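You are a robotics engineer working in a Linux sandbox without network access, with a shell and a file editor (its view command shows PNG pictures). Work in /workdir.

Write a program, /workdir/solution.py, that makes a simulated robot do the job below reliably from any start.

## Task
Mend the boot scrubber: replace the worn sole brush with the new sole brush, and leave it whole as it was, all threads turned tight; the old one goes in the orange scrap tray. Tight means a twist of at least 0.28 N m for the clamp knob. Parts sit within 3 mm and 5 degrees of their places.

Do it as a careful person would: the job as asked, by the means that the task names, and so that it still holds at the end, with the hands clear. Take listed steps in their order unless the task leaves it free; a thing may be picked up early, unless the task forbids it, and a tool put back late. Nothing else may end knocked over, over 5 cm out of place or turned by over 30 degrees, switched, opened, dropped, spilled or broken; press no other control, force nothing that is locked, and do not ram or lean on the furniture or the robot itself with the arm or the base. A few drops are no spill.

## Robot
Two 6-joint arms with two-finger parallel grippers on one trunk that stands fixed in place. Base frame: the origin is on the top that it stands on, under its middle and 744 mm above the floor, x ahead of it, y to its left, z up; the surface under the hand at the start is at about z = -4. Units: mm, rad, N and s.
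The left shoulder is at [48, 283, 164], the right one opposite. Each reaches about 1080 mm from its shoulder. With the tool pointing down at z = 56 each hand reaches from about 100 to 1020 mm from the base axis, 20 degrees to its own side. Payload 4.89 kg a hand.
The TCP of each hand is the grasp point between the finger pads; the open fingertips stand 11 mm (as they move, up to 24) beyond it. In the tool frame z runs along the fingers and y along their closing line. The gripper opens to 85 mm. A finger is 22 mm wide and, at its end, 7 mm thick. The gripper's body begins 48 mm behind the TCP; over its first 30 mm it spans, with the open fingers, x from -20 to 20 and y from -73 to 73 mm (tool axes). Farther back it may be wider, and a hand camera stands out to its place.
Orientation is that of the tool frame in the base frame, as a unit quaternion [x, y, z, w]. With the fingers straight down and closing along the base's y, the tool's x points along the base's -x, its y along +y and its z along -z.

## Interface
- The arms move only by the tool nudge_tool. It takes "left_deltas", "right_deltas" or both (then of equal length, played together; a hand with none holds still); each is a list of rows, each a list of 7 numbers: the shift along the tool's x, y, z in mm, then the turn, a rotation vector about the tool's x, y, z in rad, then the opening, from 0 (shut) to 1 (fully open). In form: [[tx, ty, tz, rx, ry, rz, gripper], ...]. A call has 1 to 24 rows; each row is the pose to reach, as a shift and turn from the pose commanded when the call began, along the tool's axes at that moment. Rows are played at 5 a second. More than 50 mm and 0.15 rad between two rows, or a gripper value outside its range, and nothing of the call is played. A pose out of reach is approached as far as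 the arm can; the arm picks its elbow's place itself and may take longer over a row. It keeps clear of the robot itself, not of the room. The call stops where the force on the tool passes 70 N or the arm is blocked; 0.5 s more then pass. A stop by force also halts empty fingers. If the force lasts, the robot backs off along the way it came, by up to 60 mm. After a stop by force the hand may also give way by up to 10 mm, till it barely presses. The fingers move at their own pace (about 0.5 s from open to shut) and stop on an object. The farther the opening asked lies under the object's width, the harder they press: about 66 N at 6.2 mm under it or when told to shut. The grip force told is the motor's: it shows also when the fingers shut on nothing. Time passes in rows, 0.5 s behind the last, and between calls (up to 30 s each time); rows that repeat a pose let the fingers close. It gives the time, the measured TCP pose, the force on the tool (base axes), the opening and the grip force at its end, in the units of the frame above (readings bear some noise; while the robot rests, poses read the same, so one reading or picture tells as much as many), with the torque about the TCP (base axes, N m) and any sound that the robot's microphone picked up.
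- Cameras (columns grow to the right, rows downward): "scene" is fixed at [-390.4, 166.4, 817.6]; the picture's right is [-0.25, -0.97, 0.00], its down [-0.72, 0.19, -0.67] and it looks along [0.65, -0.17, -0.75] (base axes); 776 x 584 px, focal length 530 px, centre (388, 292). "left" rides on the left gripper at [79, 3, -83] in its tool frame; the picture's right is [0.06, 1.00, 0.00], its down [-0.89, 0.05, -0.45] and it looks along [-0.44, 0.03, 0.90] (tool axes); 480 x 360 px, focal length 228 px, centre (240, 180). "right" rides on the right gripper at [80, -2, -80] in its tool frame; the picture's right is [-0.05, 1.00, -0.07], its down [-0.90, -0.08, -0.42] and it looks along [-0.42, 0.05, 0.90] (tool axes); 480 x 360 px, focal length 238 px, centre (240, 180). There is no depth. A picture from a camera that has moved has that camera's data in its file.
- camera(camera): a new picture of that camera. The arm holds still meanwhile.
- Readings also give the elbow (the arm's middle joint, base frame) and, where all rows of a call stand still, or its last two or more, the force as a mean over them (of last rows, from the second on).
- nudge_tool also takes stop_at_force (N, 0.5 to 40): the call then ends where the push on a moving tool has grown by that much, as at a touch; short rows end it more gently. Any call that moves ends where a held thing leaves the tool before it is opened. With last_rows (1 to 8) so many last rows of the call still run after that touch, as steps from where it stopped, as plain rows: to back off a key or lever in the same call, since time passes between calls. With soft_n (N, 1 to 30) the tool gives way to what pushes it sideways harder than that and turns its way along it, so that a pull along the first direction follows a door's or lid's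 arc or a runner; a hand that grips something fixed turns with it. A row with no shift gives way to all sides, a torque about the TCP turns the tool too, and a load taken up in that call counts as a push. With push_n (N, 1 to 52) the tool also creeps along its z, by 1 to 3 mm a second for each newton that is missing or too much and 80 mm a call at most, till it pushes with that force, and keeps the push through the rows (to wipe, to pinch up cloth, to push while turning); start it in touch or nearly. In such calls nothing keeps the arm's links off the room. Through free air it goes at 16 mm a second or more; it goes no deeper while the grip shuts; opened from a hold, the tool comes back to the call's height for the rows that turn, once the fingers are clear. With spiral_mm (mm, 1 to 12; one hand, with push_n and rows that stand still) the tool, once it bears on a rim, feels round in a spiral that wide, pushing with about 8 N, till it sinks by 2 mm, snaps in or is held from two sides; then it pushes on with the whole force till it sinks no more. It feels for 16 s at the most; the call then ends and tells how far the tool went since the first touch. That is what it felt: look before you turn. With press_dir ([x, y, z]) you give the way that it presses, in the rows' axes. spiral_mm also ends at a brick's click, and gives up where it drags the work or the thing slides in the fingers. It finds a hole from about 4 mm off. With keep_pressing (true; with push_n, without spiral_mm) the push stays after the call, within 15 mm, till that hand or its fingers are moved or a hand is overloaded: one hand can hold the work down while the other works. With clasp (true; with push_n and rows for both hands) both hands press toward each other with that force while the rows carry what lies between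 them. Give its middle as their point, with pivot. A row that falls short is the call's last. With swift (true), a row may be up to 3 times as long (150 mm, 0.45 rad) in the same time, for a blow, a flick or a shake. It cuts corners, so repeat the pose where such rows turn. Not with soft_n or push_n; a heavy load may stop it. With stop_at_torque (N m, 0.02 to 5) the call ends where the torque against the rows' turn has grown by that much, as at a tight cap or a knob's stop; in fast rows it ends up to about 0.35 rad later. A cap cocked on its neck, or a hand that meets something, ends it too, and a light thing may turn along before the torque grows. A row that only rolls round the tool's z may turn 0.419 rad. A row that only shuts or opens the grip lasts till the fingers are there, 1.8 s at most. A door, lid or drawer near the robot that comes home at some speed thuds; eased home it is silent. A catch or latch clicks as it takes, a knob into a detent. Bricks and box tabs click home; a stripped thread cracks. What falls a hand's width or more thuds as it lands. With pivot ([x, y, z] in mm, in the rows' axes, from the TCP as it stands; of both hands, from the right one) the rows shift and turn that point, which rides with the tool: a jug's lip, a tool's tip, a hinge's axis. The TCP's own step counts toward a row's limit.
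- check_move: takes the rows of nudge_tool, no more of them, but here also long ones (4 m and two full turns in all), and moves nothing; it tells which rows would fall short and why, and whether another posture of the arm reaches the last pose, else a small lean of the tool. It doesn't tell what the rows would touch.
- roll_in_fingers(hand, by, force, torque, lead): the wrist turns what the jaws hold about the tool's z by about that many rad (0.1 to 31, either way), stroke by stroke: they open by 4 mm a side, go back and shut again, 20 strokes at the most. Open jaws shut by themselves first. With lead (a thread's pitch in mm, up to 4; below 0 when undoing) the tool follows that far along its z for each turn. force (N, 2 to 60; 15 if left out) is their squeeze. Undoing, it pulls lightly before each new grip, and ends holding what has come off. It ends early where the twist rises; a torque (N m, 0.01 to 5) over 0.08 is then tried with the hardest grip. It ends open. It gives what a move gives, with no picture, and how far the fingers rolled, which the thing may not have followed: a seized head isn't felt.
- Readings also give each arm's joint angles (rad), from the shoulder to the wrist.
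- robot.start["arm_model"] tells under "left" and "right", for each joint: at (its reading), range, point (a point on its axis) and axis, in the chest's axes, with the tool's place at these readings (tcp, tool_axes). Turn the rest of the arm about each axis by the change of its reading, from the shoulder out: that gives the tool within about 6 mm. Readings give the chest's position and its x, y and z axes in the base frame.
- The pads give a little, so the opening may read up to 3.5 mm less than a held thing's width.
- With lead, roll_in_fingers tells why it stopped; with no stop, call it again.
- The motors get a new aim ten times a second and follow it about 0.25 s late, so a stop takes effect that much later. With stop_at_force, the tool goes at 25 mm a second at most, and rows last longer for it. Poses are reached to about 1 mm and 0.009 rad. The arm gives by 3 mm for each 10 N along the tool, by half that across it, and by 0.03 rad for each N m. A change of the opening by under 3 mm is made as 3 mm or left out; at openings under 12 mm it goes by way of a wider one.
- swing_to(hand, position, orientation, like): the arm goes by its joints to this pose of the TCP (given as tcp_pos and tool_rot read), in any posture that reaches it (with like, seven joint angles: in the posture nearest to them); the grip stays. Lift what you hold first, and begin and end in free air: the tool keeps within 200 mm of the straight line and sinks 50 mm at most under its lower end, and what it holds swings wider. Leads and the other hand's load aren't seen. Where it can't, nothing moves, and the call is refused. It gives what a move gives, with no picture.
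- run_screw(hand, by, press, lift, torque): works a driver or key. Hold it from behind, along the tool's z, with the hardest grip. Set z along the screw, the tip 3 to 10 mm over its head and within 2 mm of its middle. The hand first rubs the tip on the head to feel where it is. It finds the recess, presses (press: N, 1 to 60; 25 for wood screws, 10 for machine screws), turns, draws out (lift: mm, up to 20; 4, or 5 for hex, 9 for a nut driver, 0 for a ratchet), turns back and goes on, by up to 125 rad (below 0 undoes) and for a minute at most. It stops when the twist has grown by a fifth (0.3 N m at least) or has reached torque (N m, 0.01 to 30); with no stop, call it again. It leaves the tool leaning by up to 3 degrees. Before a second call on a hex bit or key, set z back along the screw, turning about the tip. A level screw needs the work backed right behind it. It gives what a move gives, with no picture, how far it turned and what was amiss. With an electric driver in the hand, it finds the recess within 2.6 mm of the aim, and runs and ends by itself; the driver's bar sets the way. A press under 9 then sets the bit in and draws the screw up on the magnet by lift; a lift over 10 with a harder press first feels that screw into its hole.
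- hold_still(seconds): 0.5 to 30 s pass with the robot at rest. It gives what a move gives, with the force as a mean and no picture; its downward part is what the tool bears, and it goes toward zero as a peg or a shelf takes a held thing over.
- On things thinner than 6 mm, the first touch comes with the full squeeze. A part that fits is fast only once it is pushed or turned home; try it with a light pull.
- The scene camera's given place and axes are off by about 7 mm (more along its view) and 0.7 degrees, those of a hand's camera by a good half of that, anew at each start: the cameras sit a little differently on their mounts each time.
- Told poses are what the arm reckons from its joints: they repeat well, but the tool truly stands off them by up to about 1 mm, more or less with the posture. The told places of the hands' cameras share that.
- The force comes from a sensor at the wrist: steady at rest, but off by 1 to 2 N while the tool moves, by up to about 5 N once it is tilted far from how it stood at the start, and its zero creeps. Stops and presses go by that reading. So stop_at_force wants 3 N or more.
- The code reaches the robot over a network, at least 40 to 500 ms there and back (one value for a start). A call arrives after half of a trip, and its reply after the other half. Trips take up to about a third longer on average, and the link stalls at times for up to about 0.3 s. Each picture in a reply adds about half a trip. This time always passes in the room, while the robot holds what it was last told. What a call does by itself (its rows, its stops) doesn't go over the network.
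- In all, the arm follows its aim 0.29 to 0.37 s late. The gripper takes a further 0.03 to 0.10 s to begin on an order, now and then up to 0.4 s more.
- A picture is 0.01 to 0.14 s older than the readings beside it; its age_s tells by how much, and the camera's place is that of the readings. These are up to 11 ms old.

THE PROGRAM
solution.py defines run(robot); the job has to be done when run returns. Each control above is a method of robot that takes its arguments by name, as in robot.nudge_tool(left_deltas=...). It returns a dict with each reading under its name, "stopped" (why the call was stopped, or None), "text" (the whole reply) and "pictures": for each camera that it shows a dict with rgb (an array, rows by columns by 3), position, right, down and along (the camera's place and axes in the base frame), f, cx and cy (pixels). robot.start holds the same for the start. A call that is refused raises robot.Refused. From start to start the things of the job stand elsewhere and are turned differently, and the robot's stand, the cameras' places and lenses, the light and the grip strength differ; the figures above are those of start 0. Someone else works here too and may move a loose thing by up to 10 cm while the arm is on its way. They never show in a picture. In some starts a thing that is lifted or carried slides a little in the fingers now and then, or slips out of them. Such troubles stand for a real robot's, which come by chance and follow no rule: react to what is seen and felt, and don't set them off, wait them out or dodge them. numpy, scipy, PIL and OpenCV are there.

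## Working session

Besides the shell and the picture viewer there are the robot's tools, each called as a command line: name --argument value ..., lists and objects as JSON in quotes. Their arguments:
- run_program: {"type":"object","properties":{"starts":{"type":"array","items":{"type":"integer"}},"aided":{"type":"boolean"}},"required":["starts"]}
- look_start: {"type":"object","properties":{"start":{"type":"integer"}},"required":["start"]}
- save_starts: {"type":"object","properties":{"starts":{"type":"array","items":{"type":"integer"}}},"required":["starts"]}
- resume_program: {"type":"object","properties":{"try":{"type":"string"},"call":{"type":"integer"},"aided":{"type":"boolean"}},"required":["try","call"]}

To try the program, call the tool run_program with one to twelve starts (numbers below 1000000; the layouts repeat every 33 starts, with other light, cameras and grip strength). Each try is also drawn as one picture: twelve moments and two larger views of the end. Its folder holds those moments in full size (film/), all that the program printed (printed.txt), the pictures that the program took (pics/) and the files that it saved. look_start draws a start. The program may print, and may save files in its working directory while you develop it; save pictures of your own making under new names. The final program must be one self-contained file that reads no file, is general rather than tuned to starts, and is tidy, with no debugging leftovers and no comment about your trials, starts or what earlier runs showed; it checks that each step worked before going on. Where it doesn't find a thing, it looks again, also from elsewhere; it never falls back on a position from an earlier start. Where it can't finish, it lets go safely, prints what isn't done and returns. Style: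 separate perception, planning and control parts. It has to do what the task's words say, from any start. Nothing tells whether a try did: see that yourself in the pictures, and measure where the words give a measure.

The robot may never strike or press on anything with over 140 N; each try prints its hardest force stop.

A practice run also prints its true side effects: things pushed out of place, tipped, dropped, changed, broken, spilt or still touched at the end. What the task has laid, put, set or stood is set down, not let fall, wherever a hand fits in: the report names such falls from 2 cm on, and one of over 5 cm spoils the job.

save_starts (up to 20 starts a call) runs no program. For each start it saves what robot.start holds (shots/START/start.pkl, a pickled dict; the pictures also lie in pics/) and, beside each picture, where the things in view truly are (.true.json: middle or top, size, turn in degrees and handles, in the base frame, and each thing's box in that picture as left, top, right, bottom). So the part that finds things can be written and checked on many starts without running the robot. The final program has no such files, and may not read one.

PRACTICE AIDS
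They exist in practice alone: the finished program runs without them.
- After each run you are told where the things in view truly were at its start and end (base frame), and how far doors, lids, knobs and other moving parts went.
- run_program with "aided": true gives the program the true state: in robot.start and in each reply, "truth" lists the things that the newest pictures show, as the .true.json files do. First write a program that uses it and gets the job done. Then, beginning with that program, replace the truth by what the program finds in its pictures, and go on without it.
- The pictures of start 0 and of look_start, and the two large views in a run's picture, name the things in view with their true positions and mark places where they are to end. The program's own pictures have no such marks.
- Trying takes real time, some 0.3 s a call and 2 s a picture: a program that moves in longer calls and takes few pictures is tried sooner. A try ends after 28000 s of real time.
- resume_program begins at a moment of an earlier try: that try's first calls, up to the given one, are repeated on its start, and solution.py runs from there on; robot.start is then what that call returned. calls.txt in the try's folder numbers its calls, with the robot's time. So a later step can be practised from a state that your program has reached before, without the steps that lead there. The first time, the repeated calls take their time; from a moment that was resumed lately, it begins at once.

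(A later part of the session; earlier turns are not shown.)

run_program --starts '[1,2,3,6]' --aided true

```text
start 1: the program ran to its end; ended at 5 s after 7 calls; force stops 0; side effects: none; picture: runs/024_start1/film.png
truly, at the start (base frame, mm): scrubber base middle [283.0, -62.0, 63.0], turned -105.0 degrees; new sole brush middle [320.0, -336.0, 17.0], turned -8.0 degrees; scraper frame middle [283.0, -62.0, 42.0], turned -105.0 degrees; side brush middle [306.0, 27.0, 69.0], turned -105.0 degrees; side brush middle [260.0, -150.0, 69.0], turned 75.0 degrees; clamp knob middle [311.0, 45.0, 125.0], turned 71.0 degrees; clamp knob middle [255.0, -169.0, 125.0], turned 100.0 degrees; worn sole brush middle [283.0, -62.0, 30.0], turned -105.0 degrees; orange scrap tray top [468.0, 198.0, 0.0], turned -92.0 degrees; scrubber leaflet middle [617.0, -165.0, 135.0], turned -94.0 degrees; scrap tray middle [468.0, 198.0, 13.0], turned -92.0 degrees
truly, at the end (base frame, mm): scrubber base middle [283.0, -62.0, 63.0], turned -105.0 degrees; new sole brush middle [320.0, -336.0, 17.0], turned -8.0 degrees; scraper frame middle [283.0, -62.0, 42.0], turned -105.0 degrees; side brush middle [306.0, 27.0, 69.0], turned -105.0 degrees; side brush middle [260.0, -150.0, 69.0], turned 75.0 degrees; clamp knob middle [311.0, 45.0, 125.0], turned 71.0 degrees; clamp knob middle [255.0, -169.0, 125.0], turned 100.0 degrees; worn sole brush middle [283.0, -62.0, 30.0], turned -105.0 degrees; orange scrap tray top [468.0, 198.0, 0.0], turned -92.0 degrees
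aflet)
    ~~~~~~~~~~~~~^^^^^^^^^^^^^^^^
  File "solution.py", line 1647, in g
    t = _tm.process_time(); r = f(self, *a, **k); _S['dt'] = _tm.process_time() - t
                                ~^^^^^^^^^^^^^^^
  File "solution.py", line 743, in discover
    return self.adopt_best(views, thing, guesses)
           ~~~~~~~~~~~~~~~^^^^^^^^^^^^^^^^^^^^^^^
  File "solution.py", line 728, in adopt_best
    self.add(thing, min(best.alike(), key=lambda frame: gap_between(frame, thing.frame)[1]))
    ~~~~~~~~^^^^^^^^^^^^^^^^^^^^^^^^^^^^^^^^^^^^^^^^^^^^^^^^^^^^^^^^^^^^^^^^^^^^^^^^^^^^^^^^
  File "solution.py", line 711, in add
    self.remove(thing)
    ~~~~~~~~~~~^^^^^^^
  File "solution.py", line 698, in remove
    self.assembly = [part for part in self.assembly if part is not thing]
                                      ^^^^^^^^^^^^^
AttributeError: 'Scene' object has no attribute 'assembly'

start 2: the program ran to its end; ended at 5 s after 7 calls; force stops 0; side effects: none; picture: runs/024_start2/film.png
truly, at the start (base frame, mm): scrubber base middle [252.0, -19.0, 58.0], turned -79.0 degrees; new sole brush middle [362.0, -215.0, 17.0], turned -161.0 degrees; scraper frame middle [252.0, -19.0, 39.0], turned -79.0 degrees; side brush middle [237.0, 61.0, 64.0], turned -79.0 degrees; side brush middle [268.0, -99.0, 64.0], turned 101.0 degrees; clamp knob middle [233.0, 78.0, 113.0], turned -79.0 degrees; clamp knob middle [271.0, -116.0, 113.0], turned -79.0 degrees; worn sole brush middle [252.0, -19.0, 29.0], turned -79.0 degrees; scrubber leaflet middle [528.0, -5.0, 139.0], turned -73.0 degrees
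truly, at the end (base frame, mm): scrubber base middle [252.0, -19.0, 58.0], turned -79.0 degrees; new sole brush middle [362.0, -215.0, 17.0], turned -161.0 degrees; scraper frame middle [252.0, -19.0, 39.0], turned -79.0 degrees; side brush middle [237.0, 61.0, 64.0], turned -79.0 degrees; side brush middle [268.0, -99.0, 64.0], turned 101.0 degrees; clamp knob middle [233.0, 78.0, 113.0], turned -79.0 degrees; clamp knob middle [271.0, -116.0, 113.0], turned -79.0 degrees; worn sole brush middle [252.0, -19.0, 29.0], turned -79.0 degrees; orange scrap tray top [272.0, 246.0, 3.0], turned -72.0 degrees; scrap tray middle [272.0, 246.0, 17.0], turned -72.0 degrees
aflet)
    ~~~~~~~~~~~~~^^^^^^^^^^^^^^^^
  File "solution.py", line 1647, in g
    t = _tm.process_time(); r = f(self, *a, **k); _S['dt'] = _tm.process_time() - t
                                ~^^^^^^^^^^^^^^^
  File "solution.py", line 743, in discover
    return self.adopt_best(views, thing, guesses)
           ~~~~~~~~~~~~~~~^^^^^^^^^^^^^^^^^^^^^^^
  File "solution.py", line 728, in adopt_best
    self.add(thing, min(best.alike(), key=lambda frame: gap_between(frame, thing.frame)[1]))
    ~~~~~~~~^^^^^^^^^^^^^^^^^^^^^^^^^^^^^^^^^^^^^^^^^^^^^^^^^^^^^^^^^^^^^^^^^^^^^^^^^^^^^^^^
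  File "solution.py", line 711, in add
    self.remove(thing)
    ~~~~~~~~~~~^^^^^^^
  File "solution.py", line 698, in remove
    self.assembly = [part for part in self.assembly if part is not thing]
                                      ^^^^^^^^^^^^^
AttributeError: 'Scene' object has no attribute 'assembly'

start 3: the program ran to its end; ended at 6 s after 7 calls; force stops 0; side effects: none; picture: runs/024_start3/film.png
truly, at the start (base frame, mm): scrubber base middle [155.0, -44.0, 58.0], turned -101.0 degrees; new sole brush middle [12.0, -265.0, 12.0], turned -22.0 degrees; scraper frame middle [155.0, -44.0, 37.0], turned -101.0 degrees; side brush middle [172.0, 46.0, 64.0], turned -101.0 degrees; side brush middle [137.0, -135.0, 64.0], turned 79.0 degrees; clamp knob middle [176.0, 64.0, 121.0], turned -48.0 degrees; clamp knob middle [134.0, -153.0, 122.0], turned -94.0 degrees; worn sole brush middle [155.0, -44.0, 25.0], turned -101.0 degrees; orange scrap tray top [300.0, 190.0, -5.0], turned -113.0 degrees; scrubber leaflet middle [422.0, -252.0, 119.0], turned -118.0 degrees; scrap tray middle [300.0, 190.0, 8.0], turned -113.0 degrees
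truly, at the end (base frame, mm): scrubber base middle [155.0, -44.0, 58.0], turned -101.0 degrees; new sole brush middle [12.0, -265.0, 12.0], turned -22.0 degrees; scraper frame middle [155.0, -44.0, 37.0], turned -101.0 degrees; side brush middle [172.0, 46.0, 64.0], turned -101.0 degrees; side brush middle [137.0, -135.0, 64.0], turned 79.0 degrees; clamp knob middle [176.0, 64.0, 121.0], turned -48.0 degrees; clamp knob middle [134.0, -153.0, 122.0], turned -94.0 degrees; worn sole brush middle [155.0, -44.0, 25.0], turned -101.0 degrees; orange scrap tray top [300.0, 190.0, -5.0], turned -113.0 degrees; scrubber leaflet middle [422.0, -252.0, 119.0], turned -118.0 degrees; scrap tray middle [300.0, 190.0, 8.0], turned -113.0 degrees
aflet)
    ~~~~~~~~~~~~~^^^^^^^^^^^^^^^^
  File "solution.py", line 1647, in g
    t = _tm.process_time(); r = f(self, *a, **k); _S['dt'] = _tm.process_time() - t
                                ~^^^^^^^^^^^^^^^
  File "solution.py", line 743, in discover
    return self.adopt_best(views, thing, guesses)
           ~~~~~~~~~~~~~~~^^^^^^^^^^^^^^^^^^^^^^^
  File "solution.py", line 728, in adopt_best
    self.add(thing, min(best.alike(), key=lambda frame: gap_between(frame, thing.frame)[1]))
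    ~~~~~~~~^^^^^^^^^^^^^^^^^^^^^^^^^^^^^^^^^^^^^^^^^^^^^^^^^^^^^^^^^^^^^^^^^^^^^^^^^^^^^^^^
  File "solution.py", line 711, in add
    self.remove(thing)
    ~~~~~~~~~~~^^^^^^^
  File "solution.py", line 698, in remove
    self.assembly = [part for part in self.assembly if part is not thing]
                                      ^^^^^^^^^^^^^
AttributeError: 'Scene' object has no attribute 'assembly'

start 6: the program ran to its end; ended at 10 s after 7 calls; force stops 0; side effects: none; picture: runs/024_start6/film.png
truly, at the start (base frame, mm): scrubber base middle [259.0, -138.0, 63.0], turned -120.0 degrees; new sole brush middle [256.0, -428.0, 18.0], turned 120.0 degrees; scraper frame middle [259.0, -138.0, 42.0], turned -120.0 degrees; side brush middle [303.0, -62.0, 68.0], turned -120.0 degrees; side brush middle [216.0, -215.0, 68.0], turned 60.0 degrees; clamp knob middle [312.0, -46.0, 123.0], turned 25.0 degrees; clamp knob middle [207.0, -230.0, 121.0], turned -120.0 degrees; worn sole brush middle [259.0, -138.0, 30.0], turned -120.0 degrees; orange scrap tray top [274.0, 140.0, 2.0], turned -87.0 degrees; scrubber leaflet middle [586.0, -139.0, 124.0], turned -93.0 degrees
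truly, at the end (base frame, mm): scrubber base middle [259.0, -138.0, 63.0], turned -120.0 degrees; new sole brush middle [256.0, -428.0, 18.0], turned 120.0 degrees; scraper frame middle [259.0, -138.0, 42.0], turned -120.0 degrees; side brush middle [303.0, -62.0, 68.0], turned -120.0 degrees; side brush middle [216.0, -215.0, 68.0], turned 60.0 degrees; clamp knob middle [312.0, -46.0, 123.0], turned 25.0 degrees; clamp knob middle [207.0, -230.0, 121.0], turned -120.0 degrees; worn sole brush middle [259.0, -138.0, 30.0], turned -120.0 degrees; orange scrap tray top [274.0, 140.0, 2.0], turned -87.0 degrees; scrap tray middle [274.0, 140.0, 16.0], turned -87.0 degrees
aflet)
    ~~~~~~~~~~~~~^^^^^^^^^^^^^^^^
  File "solution.py", line 1647, in g
    t = _tm.process_time(); r = f(self, *a, **k); _S['dt'] = _tm.process_time() - t
                                ~^^^^^^^^^^^^^^^
  File "solution.py", line 743, in discover
    return self.adopt_best(views, thing, guesses)
           ~~~~~~~~~~~~~~~^^^^^^^^^^^^^^^^^^^^^^^
  File "solution.py", line 728, in adopt_best
    self.add(thing, min(best.alike(), key=lambda frame: gap_between(frame, thing.frame)[1]))
    ~~~~~~~~^^^^^^^^^^^^^^^^^^^^^^^^^^^^^^^^^^^^^^^^^^^^^^^^^^^^^^^^^^^^^^^^^^^^^^^^^^^^^^^^
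  File "solution.py", line 711, in add
    self.remove(thing)
    ~~~~~~~~~~~^^^^^^^
  File "solution.py", line 698, in remove
    self.assembly = [part for part in self.assembly if part is not thing]
                                      ^^^^^^^^^^^^^
AttributeError: 'Scene' object has no attribute 'assembly'
```

```bash
cd /workdir && wc -l src/*.py dev/*.py && cat src/a_geometry.py src/b_parts.py
```

```text
   185 src/a_geometry.py
    99 src/b_parts.py
   257 src/c_perception.py
   120 src/c_search.py
   125 src/c_tracking.py
   107 src/d_kinematics.py
   258 src/d_planner.py
   128 src/e_arm.py
   110 src/f_skills.py
   238 src/g_job.py
     5 dev/build.py
   129 dev/data.py
    55 dev/debug.py
    13 dev/e1.py
    13 dev/e2.py
    19 dev/e3.py
    23 dev/e4.py
    30 dev/e5.py
    15 dev/e6.py
    37 dev/e7.py
     9 dev/ed.py
    49 dev/lib0.py
     7 dev/list.py
    10 dev/mont.py
    41 dev/sim.py
     8 dev/t1.py
    16 dev/t10.py
     8 dev/t11.py
    25 dev/t2.py
    16 dev/t3.py
    21 dev/t4.py
    15 dev/t5.py
    22 dev/t6.py
    23 dev/t7.py
    12 dev/t8.py
    13 dev/t9.py
    32 dev/t_col.py
    21 dev/t_col2.py
    24 dev/t_kin.py
    15 dev/t_start.py
     3 dev/x_survey.py
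  2356 total
"""Mend the boot scrubber: swap its worn sole brush for the new one.

The file has four parts: geometry (shapes of the parts), perception (what the
hand cameras show), planning (reach, clearance, grasps, parking) and control
(moves, skills and the job).  Units are mm, rad and N; poses are 4 x 4 matrices.
"""
import itertools
from contextlib import contextmanager
from dataclasses import dataclass, field, replace
from functools import cached_property

import cv2
import numpy as np
from numpy.linalg import inv as inverse
from scipy import ndimage
from scipy.spatial.transform import Rotation

# =============================================================================
# Geometry
# =============================================================================

SIDES = ("left", "right")
X, Y, Z = np.eye(3)
FULL_OPENING = 85.0


class Trouble(Exception):
    """A step did not work out."""


def pose(position=(0, 0, 0), rotation=None):
    result = np.eye(4)
    result[:3, 3] = position
    if rotation is not None:
        result[:3, :3] = rotation
    return result


def turn(vector):
    return Rotation.from_rotvec(vector).as_matrix()


def flat_pose(x, y, z, yaw):
    return pose((x, y, z), turn(yaw * Z))


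def pointing_down(yaw, pitch=0.0):
    """Tool axes with the fingers down; a positive pitch brings the camera over them."""
    return turn(yaw * Z) @ np.diag([-1.0, 1.0, -1.0]) @ turn(pitch * Y)


def apply(frame, points):
    return np.asarray(points, float) @ frame[:3, :3].T + frame[:3, 3]


def shifted(frame, offset):
    return pose(frame[:3, 3] + offset, frame[:3, :3])


def yaw_of(frame):
    return float(np.arctan2(frame[1, 0], frame[0, 0]))


def tilt_of(frame):
    return float(np.arccos(np.clip(frame[2, 2], -1, 1)))


def step_between(first, second):
    """Shift and rotation vector from one pose to another, in the first one's axes."""
    step = inverse(first) @ second
    return step[:3, 3], Rotation.from_matrix(step[:3, :3]).as_rotvec()


def gap_between(first, second):
    """Distance and angle between two poses."""
    return tuple(float(np.linalg.norm(part)) for part in step_between(first, second))


def straight_line(first, second, stride, twist=0.13):
    """Evenly spaced poses after the first up to the second."""
    shift, spin = step_between(first, second)
    count = int(max(1, np.ceil(np.linalg.norm(shift) / stride), np.ceil(np.linalg.norm(spin) / twist)))
    return [first @ pose(shift * k / count, turn(spin * k / count)) for k in range(1, count + 1)]


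def unit(vectors):
    return vectors / np.maximum(np.linalg.norm(vectors, axis=-1, keepdims=True), 1e-9)


def wrapped(angle, period=2 * np.pi):
    return (angle + period / 2) % period - period / 2


def grid(xs, ys, z):
    return np.stack(np.meshgrid(xs, ys, [float(z)], indexing="ij"), -1)[:, :, 0]


def fingertip_reach(opening):
    """How far the fingertips stand beyond the TCP: they swing outward as they shut."""
    return np.sqrt(57.0 ** 2 - (opening / 2 - 6.2) ** 2) - 33.0


@dataclass
class Solid:
    """A box or, if round, a cylinder about its own z."""
    frame: np.ndarray
    half: np.ndarray
    colour: str = "table"
    round: bool = False

    def placed(self, frame, scale=1.0):
        return replace(self, frame=frame @ pose(self.frame[:3, 3] * scale, self.frame[:3, :3]), half=self.half * scale)

    def local(self, points):
        return (points - self.frame[:3, 3]) @ self.frame[:3, :3]

    def lattice(self, spacing):
        """Points spread over the surface."""
        axes = [np.linspace(-1, 1, int(np.ceil(2 * h / spacing)) + 1 + self.round) for h in self.half]
        points = np.stack(np.meshgrid(*axes), -1).reshape(-1, 3)
        points = points[np.abs(points).max(1) > 0.999]
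        if self.round:
            points[:, :2] /= np.maximum(np.linalg.norm(points[:, :2], axis=1, keepdims=True), 1)
        return apply(self.frame, points * self.half)

    def distance(self, points):
        local = self.local(points)
        excess = np.abs(local) - self.half
        if self.round:
            excess = np.stack([np.hypot(local[..., 0], local[..., 1]) - self.half[0], excess[..., 2]], -1)
        return np.linalg.norm(np.maximum(excess, 0), axis=-1) + np.minimum(excess.max(-1), 0)

    def entry(self, eye, rays):
        """How far along each ray from the eye the solid begins; infinite where the ray misses it."""
        origin, rays = self.local(eye), rays @ self.frame[:3, :3] + 1e-12
        low, high = (-self.half - origin) / rays, (self.half - origin) / rays
        enter, leave = np.minimum(low, high).max(-1), np.maximum(low, high).min(-1)
        if self.round:
            speed = (rays[..., :2] ** 2).sum(-1)
            middle = -(rays[..., :2] @ origin[:2]) / speed
            chord = np.sqrt(np.maximum(middle ** 2 - (origin[:2] @ origin[:2] - self.half[0] ** 2) / speed, 0))
            enter, leave = np.maximum(enter, middle - chord), np.minimum(leave, middle + chord)
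        return np.where((enter < leave) & (enter > 0), enter, np.inf)

    def edges(self, eye, spacing):
        """Points along the edges and the outline as seen from the eye, and the way these run there."""
        points, ways = [], []

        def add_line(middle, axis):
            count = max(1, round(2 * self.half[axis] / spacing))
            way = np.eye(3)[axis]
            points.append(middle + np.outer((np.arange(count) + 0.5) / count * 2 - 1, way * self.half[axis]))
            ways.append(np.tile(way, (count, 1)))

        if self.round:
            radius, (x, y, _) = self.half[0], self.local(eye)
            angles = np.linspace(0, 2 * np.pi, max(8, round(2 * np.pi * radius / spacing)), endpoint=False)
            ring = np.outer(np.cos(angles), X) + np.outer(np.sin(angles), Y)
            for sign in (-1, 1):
                points.append(radius * ring + sign * self.half[2] * Z)
                ways.append(np.cross(Z, ring))
                if np.hypot(x, y) > radius:
                    angle = np.arctan2(y, x) + sign * np.arccos(radius / np.hypot(x, y))
                    add_line(radius * (np.cos(angle) * X + np.sin(angle) * Y), 2)
        else:
            for axis, first, second in itertools.product(range(3), (-1, 1), (-1, 1)):
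                add_line(np.roll([0, first, second], axis) * self.half, axis)
        return apply(self.frame, np.concatenate(points)), np.concatenate(ways) @ self.frame[:3, :3].T


def box(colour, xs, ys, zs):
    """A box from its spans; a single number is a span to both sides."""
    spans = np.array([(-span, span) if np.isscalar(span) else span for span in (xs, ys, zs)], float)
    return Solid(pose(spans.mean(1)), np.abs(spans[:, 1] - spans[:, 0]) / 2, colour)


def cylinder(colour, x, y, radius, zs):
    return replace(box(colour, (x - radius, x + radius), (y - radius, y + radius), zs), round=True)


def mirrored(solids, axis):
    """The solids together with their mirror images."""
    return solids + [replace(solid, frame=pose(solid.frame[:3, 3] * (1 - 2 * axis))) for solid in solids]


def gripper_solids(opening):
    """The fingers, their links and the gripper's body, in the tool frame."""
    tip, half = fingertip_reach(opening), opening / 2
    return mirrored([box("black", 11, (half, half + 1), (tip - 39, tip - 2)),
                     box("robot", 11, (half + 1, half + 7.5), (tip - 39, tip - 3)),
                     box("robot", 7, (half + 7, half + 13.5), (tip - 45, tip - 5)),
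                     box("robot", 19, (half - 1, half + 19), (-80, tip - 43)),
                     box("robot", 13, (half + 18, half / 2 + 51), (-95, tip - 52)),
                     box("robot", 33, (0, 42), (-140, -66))], Y)


# The things at their nominal size, each with its origin at its foot.
STUD_X, STUD_TOP = 105.0, 127.5
POCKET_FLOOR, FRAME_SEAT, BLOCK_SEAT, KNOB_SEAT = 12.0, 26.5, 29.5, 109.5
SHAPES = {
    "base": [box("green", 145, 78, (0, POCKET_FLOOR))] + mirrored(
        mirrored([box("green", (50, 86), (27, 62), (POCKET_FLOOR, FRAME_SEAT))], Y)
        + [box("green", (86, 122), 62, (POCKET_FLOOR, FRAME_SEAT)),
           cylinder("steel", STUD_X, 0, 4, (FRAME_SEAT, STUD_TOP))], X),
    "worn brush": [box("worn", 85, 26, (0, 14)), box("bristle", 64, 21, (14, 36))],
    "new brush": [box("wood", 85, 26, (0, 14)), box("red", 64, 20, (14, 38))],
    "frame": [box("steel", 65, (-70, -67), (3, 34))] + mirrored([box("steel", 68, (24, 70), (0, 3))], Y) + mirrored(
        [box("steel", (68, 128), 70, (0, 3)), box("steel", (125, 128), 62, (3, 15)),
         cylinder("black", STUD_X, 0, 5.5, (-0.05, 3.05))], X),
    "side brush": [box("wood", 19, 60, (0, 80)), box("bristle", (19, 54), 53, (24, 63)),
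                   cylinder("black", 0, 0, 5, (-0.05, 80.05))],
    "knob": [cylinder("grey", 0, 0, 16.5, (8, 24)), cylinder("brass", 0, 0, 13, (0, 8)),
             cylinder("black", 0, 0, 4.3, (-0.05, 24.05))]
    + [cylinder("grey", 14 * np.cos(angle), 14 * np.sin(angle), 5.5, (8, 24)) for angle in np.arange(6) * np.pi / 3],
    "tray": [box("orange", 50, 110, (0, 4))]
    + mirrored([box("orange", (52, 55), 116, (25, 35)), box("orange", (51, 52), 111, (3, 25))], X)
    + mirrored([box("orange", 55, (112, 116), (25, 35)), box("orange", 52, (110, 111), (3, 25))], Y),
    "leaflet": [box("steel", 210, (0, 2), (0, 306)).placed(pose(rotation=turn(-np.pi / 6 * X))),
                box("steel", 210, (0, 193), (0, 2))],
    "mast": [cylinder("robot", 0, 0, 55, (-10, 45)), cylinder("robot", 0, 0, 44, (45, 86)),
             box("robot", (-132, 74), 27, (86, 105)),
             cylinder("robot", 0, 0, 22, (0, 900)).placed(pose((-4, 0, 104), turn(-0.24 * Y)))]
    + mirrored([box("robot", (-46, 166), (314, 526), (-14, -12))], Y),
    "fingers": gripper_solids(FULL_OPENING),
}
SYMMETRY = {"knob": 6, "worn brush": 2, "new brush": 2, "tray": 2}

# What sits where on the base, from the bottom up.
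SEATS = [("worn brush", flat_pose(0, 0, POCKET_FLOOR, 0)), ("frame", flat_pose(0, 0, FRAME_SEAT, 0)),
         ("side brush", flat_pose(-STUD_X, 0, BLOCK_SEAT, 0)), ("side brush", flat_pose(STUD_X, 0, BLOCK_SEAT, np.pi)),
         ("knob", flat_pose(-STUD_X, 0, KNOB_SEAT, 0)), ("knob", flat_pose(STUD_X, 0, KNOB_SEAT, 0))]
SHAPES["scrubber"] = SHAPES["base"][:1] + [solid.placed(seat) for kind, seat in SEATS for solid in SHAPES[kind]
                                           if solid.half[:2].max() > 15]


@dataclass(eq=False)
class Thing:
    kind: str
    frame: np.ndarray
    scale: float = 1.0
    seat: np.ndarray = None
    stretch: float = 0.0

    def solids(self):
        return [solid.placed(self.frame, self.scale * (1 + self.stretch * Y)) for solid in SHAPES[self.kind]]

    def gaps(self, spheres, enough=30.0):
        """The gap to each sphere; gaps that are wide enough are not worked out."""
        solids, gaps = self.solids(), np.full(spheres.shape[:-1], enough)
        radius = max(np.linalg.norm(solid.frame[:3, 3] - self.frame[:3, 3]) + np.linalg.norm(solid.half) for solid in solids)
        near = np.linalg.norm(spheres[..., :3] - self.frame[:3, 3], axis=-1) - spheres[..., 3] < radius + enough
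        if near.any():
            gaps[near] = np.min([solid.distance(spheres[near][:, :3]) for solid in solids], 0) - spheres[near][:, 3]
        return np.minimum(gaps, enough)

    def points(self, spacing):
        return np.concatenate([solid.lattice(spacing) for solid in self.solids()])

    def hull_points(self):
        return np.concatenate([solid.lattice(18) for solid in self.solids() if solid.half[:2].max() > 10])

    @property
    def middle(self):
        corners = self.at(np.eye(4)).points(1e3)
        return apply(self.frame, (corners.min(0) + corners.max(0)) / 2)

    def at(self, frame):
        return replace(self, frame=frame)

    def alike(self):
        """The poses in which the thing looks and fits as it does now."""
        count = SYMMETRY.get(self.kind, 1)
        return [self.frame @ flat_pose(0, 0, 0, 2 * np.pi * k / count) for k in range(count)]

    def turned(self, yaw):
        """The thing turned about the vertical through its middle."""
        return self.at(flat_pose(*self.middle, yaw) @ shifted(self.frame, -self.middle))

    def laid(self, spot, rotation):
        """The thing with these axes, resting on the spot."""
        loose = self.at(pose(rotation=rotation))
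        return self.at(pose(spot - np.append(loose.middle[:2], loose.points(1e3)[:, 2].min()), rotation))
```

```bash
cd /workdir && cat src/c_perception.py src/c_search.py
```

```text
# =============================================================================
# Perception
# =============================================================================

# Each colour against the table's, as logarithms of brightness, red over green
# and green over blue: first the usual values, then how widely they vary.
COLOURS = {
    "table": ((-0.05, 0.0, 0.0), (0.22, 0.018, 0.018)),
    "steel": ((0.05, -0.042, -0.105), (0.24, 0.025, 0.038)),
    "grey": ((-0.85, -0.05, -0.1), (0.3, 0.04, 0.055)),
    "black": ((-1.6, 0.0, -0.03), (0.4, 0.05, 0.06)),
    "worn": ((-0.9, 0.03, 0.03), (0.25, 0.035, 0.045)),
    "green": ((-0.95, -0.22, -0.03), (0.3, 0.055, 0.04)),
    "orange": ((-0.4, 0.5, 0.48), (0.27, 0.11, 0.15)),
    "red": ((-1.5, 0.52, 0.08), (0.45, 0.2, 0.12)),
    "wood": ((-0.22, 0.13, 0.21), (0.28, 0.045, 0.06)),
}
COLOUR_INDEX = {name: index for index, name in enumerate(COLOURS)}
COLOUR_INDEX.update(bristle=COLOUR_INDEX["black"], robot=COLOUR_INDEX["black"], brass=COLOUR_INDEX["wood"])
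DARK = np.isin(list(COLOURS), ("grey", "black", "worn"))
KINSHIP = np.float32(np.maximum(np.eye(len(COLOURS)), 0.7 * np.outer(DARK, DARK)))
SHARPNESS = {"bristle": 0.03, "red": 0.03, "brass": 0.03, "robot": 0.0}
TONES = np.array([[1 / 3, 1 / 3, 1 / 3], [1, -1, 0], [0, 1, -1]], np.float32)


def colour_shares(image, table_colour):
    """For every colour, how likely each pixel is to show it.  The light can make one dark colour look like another."""
    smooth = cv2.GaussianBlur(image, (0, 0), 0.9)
    logs, burnt = np.log(smooth / table_colour + 0.06).astype(np.float32), smooth > 249
    odds = []
    for usual, spread in COLOURS.values():
        excess = logs - np.linalg.solve(TONES, np.float32(usual))
        excess = np.where(burnt, np.maximum.reduce(cv2.split(excess))[..., None], excess)
        misfit = cv2.transform(excess, TONES / np.float32(spread)[:, None])
        odds.append((1 + np.einsum("ijk,ijk->ij", misfit, misfit) / 6) ** -4.5 / np.float32(np.prod(spread)))
    odds = np.array(odds)
    return np.tensordot(KINSHIP, odds / (odds.sum(0) + 1.0), 1)


def blocked(eye, rays, spheres, reach=np.inf):
    """Which of the rays from the eye meet one of the spheres within the reach."""
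    offsets = spheres[:, :3] - eye
    room = (offsets ** 2).sum(1) - spheres[:, 3] ** 2
    along = rays @ offsets[room > 0].T
    return ((along > np.sqrt(room[room > 0])) & (along < np.asarray(reach)[..., None])).any(-1)


def cast(solids, eye, rays):
    """How far each ray gets, and the index of the solid that it meets (-1 for none)."""
    entries = np.array([np.full(rays.shape[:-1], 1e9)] + [solid.entry(eye, rays) for solid in solids])
    return entries.min(0), entries.argmin(0) - 1


@dataclass(eq=False)
class Lens:
    """What has been learnt about a hand camera: the table's colour in it, and its error of place."""
    table_colour: np.ndarray = field(default_factory=lambda: np.full(3, 200.0))
    error: np.ndarray = field(default_factory=lambda: np.zeros(6))

    def learn_table(self, views):
        """Take the commonest bright tint on the ground before the robot for the table's."""
        ground = grid(np.arange(80, 480, 6), np.arange(-400, 400, 6), 0)
        pixels = np.concatenate([view.read(view.blurred, view.project(ground))[view.sees(ground)] for view in views])
        pixels = pixels[(pixels.min(1) > 100) & (pixels.max(1) < 250)]
        if len(pixels) < 100:
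            raise Trouble("a hand camera does not show the table")
        tints = np.log(pixels) @ TONES[1:].T
        counts, *bins = np.histogram2d(*tints.T, bins=100, range=[(-0.5, 0.5)] * 2)
        peak = np.unravel_index(ndimage.gaussian_filter(counts, 1).argmax(), counts.shape)
        commonest = [edges[index] + 0.005 for edges, index in zip(bins, peak)]
        self.table_colour = np.median(pixels[np.linalg.norm(tints - commonest, axis=1) < 0.025], 0)

    def exposed(self, pixels):
        """The table's colour at the exposure that these pixels have."""
        offsets = np.log((pixels + 1) / self.table_colour) @ TONES[1:].T
        table = (np.linalg.norm(offsets, axis=1) < 0.025) & (pixels.max(1) > 125)
        if table.mean() < 0.03:
            return self.table_colour
        return self.table_colour * np.percentile(pixels[table].mean(1), 55) / self.table_colour.mean()


class View:
    """One picture of a hand camera, with the robot's own body masked out."""

    def __init__(self, picture, lens, tool, opening, body):
        axes = np.column_stack([picture[name] for name in ("right", "down", "along")])
        self.told = pose(picture["position"], Rotation.from_matrix(axes).as_matrix())
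        self.focal, self.centre = picture["f"], np.array([picture["cx"], picture["cy"]]) - 0.5
        self.lens, self.tool, self.opening = lens, tool, opening
        self.image = np.asarray(picture["rgb"], np.float32)
        self.blurred = cv2.blur(self.image, (5, 5))
        rows, columns = self.image.shape[:2]
        rays = self.rays(np.stack(np.meshgrid(np.arange(1, columns, 3), np.arange(1, rows, 3)), -1))
        gripper = [replace(solid, half=solid.half + 2).placed(tool) for solid in gripper_solids(opening)]
        clear = ~blocked(self.eye, rays, body) & (cast(gripper, self.eye, rays)[1] < 0)
        self.clear = np.pad(cv2.resize(np.float32(clear), (columns, rows))[2:-2, 2:-2] > 0.9, 2)

    @cached_property
    def shares(self):
        return colour_shares(self.image, self.lens.exposed(self.blurred[::3, ::3][self.clear[::3, ::3]]))

    @property
    def camera(self):
        return self.told @ pose(self.lens.error[:3], turn(self.lens.error[3:]))

    @property
    def eye(self):
        return self.camera[:3, 3]

    def project(self, points):
        local = apply(inverse(self.camera), points)
        return self.centre + self.focal * local[..., :2] / np.maximum(local[..., 2:], 1e-3)

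    def rays(self, pixels):
        flat = (pixels - self.centre) / self.focal
        return unit(np.concatenate([flat, np.ones_like(flat[..., :1])], -1)) @ self.camera[:3, :3].T

    def read(self, layers, pixels, index=None):
        """The values at the nearest pixels of a map, or of the indexed ones among several."""
        columns = np.clip(pixels[..., 0] + 0.5, 0, self.clear.shape[1] - 1).astype(int)
        rows = np.clip(pixels[..., 1] + 0.5, 0, self.clear.shape[0] - 1).astype(int)
        return layers[rows, columns] if index is None else layers[index, rows, columns]

    def sees(self, points, solids=()):
        """Which points are in the picture, hidden neither by the robot nor by the solids."""
        offsets = points - self.eye
        free = cast(solids, self.eye, unit(offsets))[0] > np.linalg.norm(offsets, axis=-1) - 0.6
        return free & self.read(self.clear, self.project(points))


class Outline:
    """The places in a view where a thing's colour should give way to another."""

    def __init__(self, view, thing, others, spacing=5.0):
        self.view, self.masked = view, thing.kind != "fingers"
        eye, own = view.eye, thing.solids()
        solids = own + [solid for other in others for solid in other.solids()]
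        stride = spacing * np.linalg.norm(thing.frame[:3, 3] - eye) / view.focal
        edges = [solid.edges(eye, stride) for solid in own]
        points, ways = (np.concatenate(part) for part in zip(*edges))
        source = np.repeat(np.arange(len(own)), [len(edge[0]) for edge in edges])
        pixels = view.project(points)
        normals = unit(view.project(points + ways) - pixels)[:, ::-1] * [1, -1]
        reach, met = cast(solids, eye, view.rays(pixels + np.reshape([0, -0.7, 0.7], (3, 1, 1)) * normals))
        colours = np.array([COLOUR_INDEX[solid.colour] for solid in solids] + [COLOUR_INDEX["table"]])
        sharpness = np.array([SHARPNESS.get(solid.colour, 1.0) for solid in own])[source]
        flipped = met[2] == source
        inner, outer = colours[source], colours[np.where(flipped, met[1], met[2])]
        keep = (flipped != (met[1] == source)) & (inner != outer) & (sharpness > 0)
        keep &= reach[0] > np.linalg.norm(points - eye, axis=1) - 0.6
        self.points, self.normals = points[keep], np.where(flipped[:, None], -normals, normals)[keep]
        self.inner, self.outer, self.sharpness = inner[keep], outer[keep], sharpness[keep]

    def contrast(self, pixels, gap):
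        """How well the colours to both sides of the pixels agree (up to 1), and where they can be seen."""
        view, inside, outside = self.view, pixels - gap * self.normals, pixels + gap * self.normals
        seen = view.read(view.clear, inside) & view.read(view.clear, outside) | (not self.masked)
        inner, outer = (view.read(view.shares, inside, colour) - view.read(view.shares, outside, colour)
                        for colour in (self.inner, self.outer))
        return (0.7 * inner - 0.3 * outer) * seen, seen

    def measure(self, reach):
        """How many pixels out along its normal each edge really lies, and how much that counts."""
        steps = np.arange(-reach - 2, reach + 2.1, 0.5)
        pixels = self.view.project(self.points) + steps[:, None, None] * self.normals
        along = self.normals[:, ::-1] * [1, -1]
        profile = sum(cv2.remap(self.view.image, np.float32(pixels + k * along), None, cv2.INTER_LINEAR)
                      for k in (-1.5, 0, 1.5)) / 3
        slope = np.linalg.norm(ndimage.gaussian_filter1d(profile, 1.0, axis=0, order=1), axis=-1)
        contrast = np.maximum(self.contrast(pixels, 2.0)[0], 0)
        best = (contrast * np.sqrt(slope) * np.exp(-0.3 * (steps[:, None] / reach) ** 2))[4:-4].argmax(0) + 4
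        window, each = best + np.arange(-3, 4)[:, None], np.arange(len(best))
        peak = np.maximum(slope[window, each] - 0.5 * slope[window, each].max(0), 1e-6)
        return (steps[window] * peak).sum(0) / peak.sum(0), np.clip(2.5 * contrast[best, each] - 0.25, 0, 1)


def support(views, thing, others):
    """The share of a thing's visible outline that the views bear out, and how many samples say so."""
    borne = seen = 0
    for view in views:
        outline = Outline(view, thing, others)
        if len(outline.points):
            telling = np.maximum(outline.sharpness, 0.3) * (1 - KINSHIP[outline.inner, outline.outer])
            visible = outline.contrast(view.project(outline.points), 2.0)[1] * telling
            borne, seen = borne + outline.measure(2)[1] @ visible, seen + visible.sum()
    return borne / max(seen, 1), seen


@dataclass
class Freedom:
    """How far some things may be off, together: in shift, turn, size and stretch along y, about a pivot."""
    things: list
    pivot: np.ndarray
    shift: tuple
    spin: tuple
    size: float = 0.0
    stretch: float = 0.0

    def __post_init__(self):
        self.spread = np.array([*self.shift, *self.spin, self.size, self.stretch], float)
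        self.change = np.zeros(8)

    def motion(self, points):
        """How the points move for each of the eight ways, per unit of its spread."""
        axes, arms = self.pivot[:3, :3].T, points - self.pivot[:3, 3]
        return np.stack([*(axis + 0 * arms for axis in axes), *(np.cross(axis, arms) for axis in axes),
                         arms, np.outer(arms @ axes[1], axes[1])], -1) * self.spread

    def move(self, step):
        self.change += step
        shift, spin, (size, stretch) = np.split(step * self.spread, (3, 6))
        moved = self.pivot @ pose(shift, turn(spin))
        for thing in self.things:
            local = inverse(self.pivot) @ thing.frame
            thing.frame = moved @ shifted(local, local[:3, 3] * size)
            thing.scale, thing.stretch = thing.scale * (1 + size), thing.stretch + stretch
        self.pivot = moved


LENS_SPREAD = np.array([2.5, 2.5, 4.0, 0.006, 0.006, 0.006])


def refine(views, freedoms, others=(), reaches=(8, 5, 3, 2, 2), calibrate=False):
    """Move the things till their outlines lie on the edges in the views; if asked, correct the cameras too."""
    things = list(dict.fromkeys(thing for freedom in freedoms for thing in freedom.things))
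    scenery = things + [other for other in others if other not in things]
    lenses = list(dict.fromkeys(view.lens for view in views)) if calibrate else []
    for reach in reaches:
        known = np.concatenate([freedom.change for freedom in freedoms] + [lens.error / LENS_SPREAD for lens in lenses])
        rows, offsets, weights = [np.zeros((0, len(known)))], [[]], [[]]
        for view in views:
            fingers = [Thing("fingers", view.tool)] * (calibrate and view.opening > FULL_OPENING - 1)
            for thing in things + fingers:
                outline = Outline(view, thing, [other for other in scenery if other is not thing])
                if not len(outline.points):
                    continue
                local = apply(inverse(view.camera), outline.points)
                inward = -(outline.normals * local[:, :2]).sum(1) / local[:, 2]
                in_camera = view.focal / local[:, 2:] * np.column_stack([outline.normals, inward])
                in_base = in_camera @ view.camera[:3, :3].T
                rows.append(np.hstack(
                    [np.einsum("ni,nij->nj", in_base, f.motion(outline.points)) * (thing in f.things) for f in freedoms]
                    + [np.hstack([-in_camera, np.cross(in_camera, local)]) * LENS_SPREAD * (lens is view.lens) for lens in lenses]))
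                offset, weight = outline.measure(reach)
                offsets.append(offset)
                weights.append(weight * outline.sharpness)
        rows, offsets, weights = np.concatenate(rows), np.concatenate(offsets), np.concatenate(weights)
        step = np.zeros(len(known))
        for tolerance in np.geomspace(reach, reach / 4, 6):
            trust = weights / (1 + ((offsets - rows @ step) / tolerance) ** 2)
            step = np.linalg.solve(rows.T * trust @ rows + np.eye(len(known)), rows.T @ (trust * offsets) - known)
        for index, freedom in enumerate(freedoms):
            freedom.move(step[8 * index:8 * index + 8])
        for lens, part in zip(lenses, step[8 * len(freedoms):].reshape(-1, 6)):
            lens.error = lens.error + part * LENS_SPREAD


def sweep(views, thing, others, radius, step, yaws):
    """The best match among the thing's poses within the radius and at these turns."""
    steps = np.arange(-(radius // step), radius // step + 1) * step
    shifts = grid(steps, steps, 0).reshape(-1, 1, 3)
    best = (-np.inf, thing)
    for yaw in yaws:
        guess, scores = thing.turned(yaw), np.zeros(len(shifts))
        for view in views:
            outline = Outline(view, guess, others, spacing=7)
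            gap = max(2.0, 0.9 * step * view.focal / np.linalg.norm(guess.frame[:3, 3] - view.eye))
            contrast, seen = outline.contrast(view.project(outline.points + shifts), gap)
            scores += (contrast - 0.15 * seen).sum(1)
        scores = ndimage.gaussian_filter(scores.reshape(len(steps), -1), 0.6, mode="nearest").ravel()
        if scores.max() > best[0]:
            best = (scores.max(), guess.at(shifted(guess.frame, shifts[scores.argmax(), 0])))
    return best[1]


class Ground:
    """A map of the table: where it is bare, and how far it reaches."""
    CELL = 5.0

    def __init__(self, views, height):
        self.height = height
        self.points = grid(np.arange(-350, 1000, self.CELL), np.arange(-950, 950, self.CELL), height)
        plain = np.zeros(self.points.shape[:2], bool)
        for view in views:
            table = (view.shares[COLOUR_INDEX["table"]] > 0.7) & (view.blurred.min(-1) < 248) & view.clear
            plain |= view.read(ndimage.binary_erosion(table), view.project(self.points))
        patches, count = ndimage.label(ndimage.binary_opening(plain, iterations=2))
        ahead = (np.abs(self.points[..., 0] - 300) < 200) & (np.abs(self.points[..., 1]) < 350)
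        self.bare = np.isin(patches, np.flatnonzero(np.bincount(patches[ahead], minlength=count + 1)[1:] > 100) + 1)
        self.fit_top()

    def fit_top(self):
        """Fit a rectangle round the bare parts; a wall is taken to stand at its far side."""
        if not self.bare.any():
            raise Trouble("the table was not found")
        hull = cv2.convexHull(np.float32(self.points[self.bare][:, :2]))[:, 0]
        sides = hull - np.roll(hull, 1, 0)
        yaws = np.radians(np.arange(-45, 45, 0.5))
        askew = wrapped(np.arctan2(sides[:, 1], sides[:, 0]) - yaws[:, None], np.pi / 2)
        axes = turn(Z * yaws[(np.exp(-(askew / 0.04) ** 2) @ np.linalg.norm(sides, axis=1)).argmax()])[:, :2]
        square = self.points @ axes
        low, high = square[self.bare].min(0), square[self.bare].max(0)
        self.top = ((square >= low) & (square <= high)).all(-1)
        self.backward, self.wall = axes[:, 0], high[0]

    def cells(self, points):
        cells = np.rint((points[..., :2] - self.points[0, 0, :2]) / self.CELL).astype(np.int32)
        return tuple(np.moveaxis(np.clip(cells, 0, np.int32(self.bare.shape) - 1), -1, 0))

    def footprints(self, things):
        covered = np.zeros(self.bare.shape, np.uint8)
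        for solid in (solid for thing in things for solid in thing.solids()):
            cv2.fillConvexPoly(covered, cv2.convexHull(np.column_stack(self.cells(solid.lattice(1e3))[::-1])), 1)
        return covered > 0

    def room(self, free):
        return ndimage.distance_transform_edt(free) * self.CELL

    def spots_coloured(self, views, colours, height, width, others):
        """Places on the table, best first, over which these colours show and no known thing explains them."""
        points = self.points[::2, ::2] + height * Z
        solids = [replace(solid, half=solid.half + 4) for other in others for solid in other.solids()]
        inside = ndimage.binary_dilation(self.top[::2, ::2], iterations=6)
        shares, count = np.zeros((len(colours), *inside.shape)), np.full(inside.shape, 0.3)
        for view in views:
            valid = inside & view.sees(points)
            valid[valid] = cast(solids, view.eye, unit(points[valid] - view.eye))[1] < 0
            shares += [valid * view.read(view.shares, view.project(points), COLOUR_INDEX[colour]) for colour in colours]
            count += valid
        heat = ndimage.gaussian_filter(shares / count, (0, *[width / (2 * self.CELL)] * 2)).prod(0) ** (1 / len(colours))
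        peaks = (heat == ndimage.maximum_filter(heat, 7)) & (heat > max(0.01, 0.25 * heat.max()))
        return (points - height * Z)[peaks][np.argsort(-heat[peaks])]


@dataclass
class Looks:
    """How to tell a kind of thing from afar, and how far its size is in doubt."""
    colours: tuple
    height: float
    width: float
    radius: float
    period: float
    turns: int
    size: float = 0.0
    stretch: float = 0.0

    @property
    def yaws(self):
        return np.arange(self.turns) * self.period / self.turns

    @property
    def step(self):
        return 2 + self.width / 7


LOOKS = {
    "leaflet": Looks(("steel", "steel", "green"), 130, 70, 220, 2 * np.pi, 48, 0.05),
    "scrubber": Looks(("black", "steel", "wood"), 60, 50, 110, 2 * np.pi, 36, 0.05),
    "tray": Looks(("orange",), 20, 40, 90, np.pi, 18, 0.04, 0.05),
    "new brush": Looks(("red",), 25, 25, 70, np.pi, 18),
    "worn brush": Looks(("black", "worn"), 20, 25, 70, np.pi, 18),
    "frame": Looks(("steel",), 3, 50, 110, 2 * np.pi, 36),
    "side brush": Looks(("wood",), 40, 25, 60, 2 * np.pi, 30),
    "knob": Looks(("grey",), 18, 12, 25, np.pi / 3, 4),
}

# How far a part can be shifted and turned from its seat while it is on the base.
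PLAY = {
    "worn brush": ((0.5, 0.5, 0), (0, 0, 0.005)),
    "new brush": ((0.5, 0.5, 0), (0, 0, 0.005)),
    "frame": ((1, 1, 0), (0, 0, 0.01)),
    "side brush": ((1, 1, 0), (0, 0, 0.05)),
    "knob": ((0.3, 0.3, 2), (0, 0, 0.3)),
}
TABLE_HEIGHT = -4.0
```

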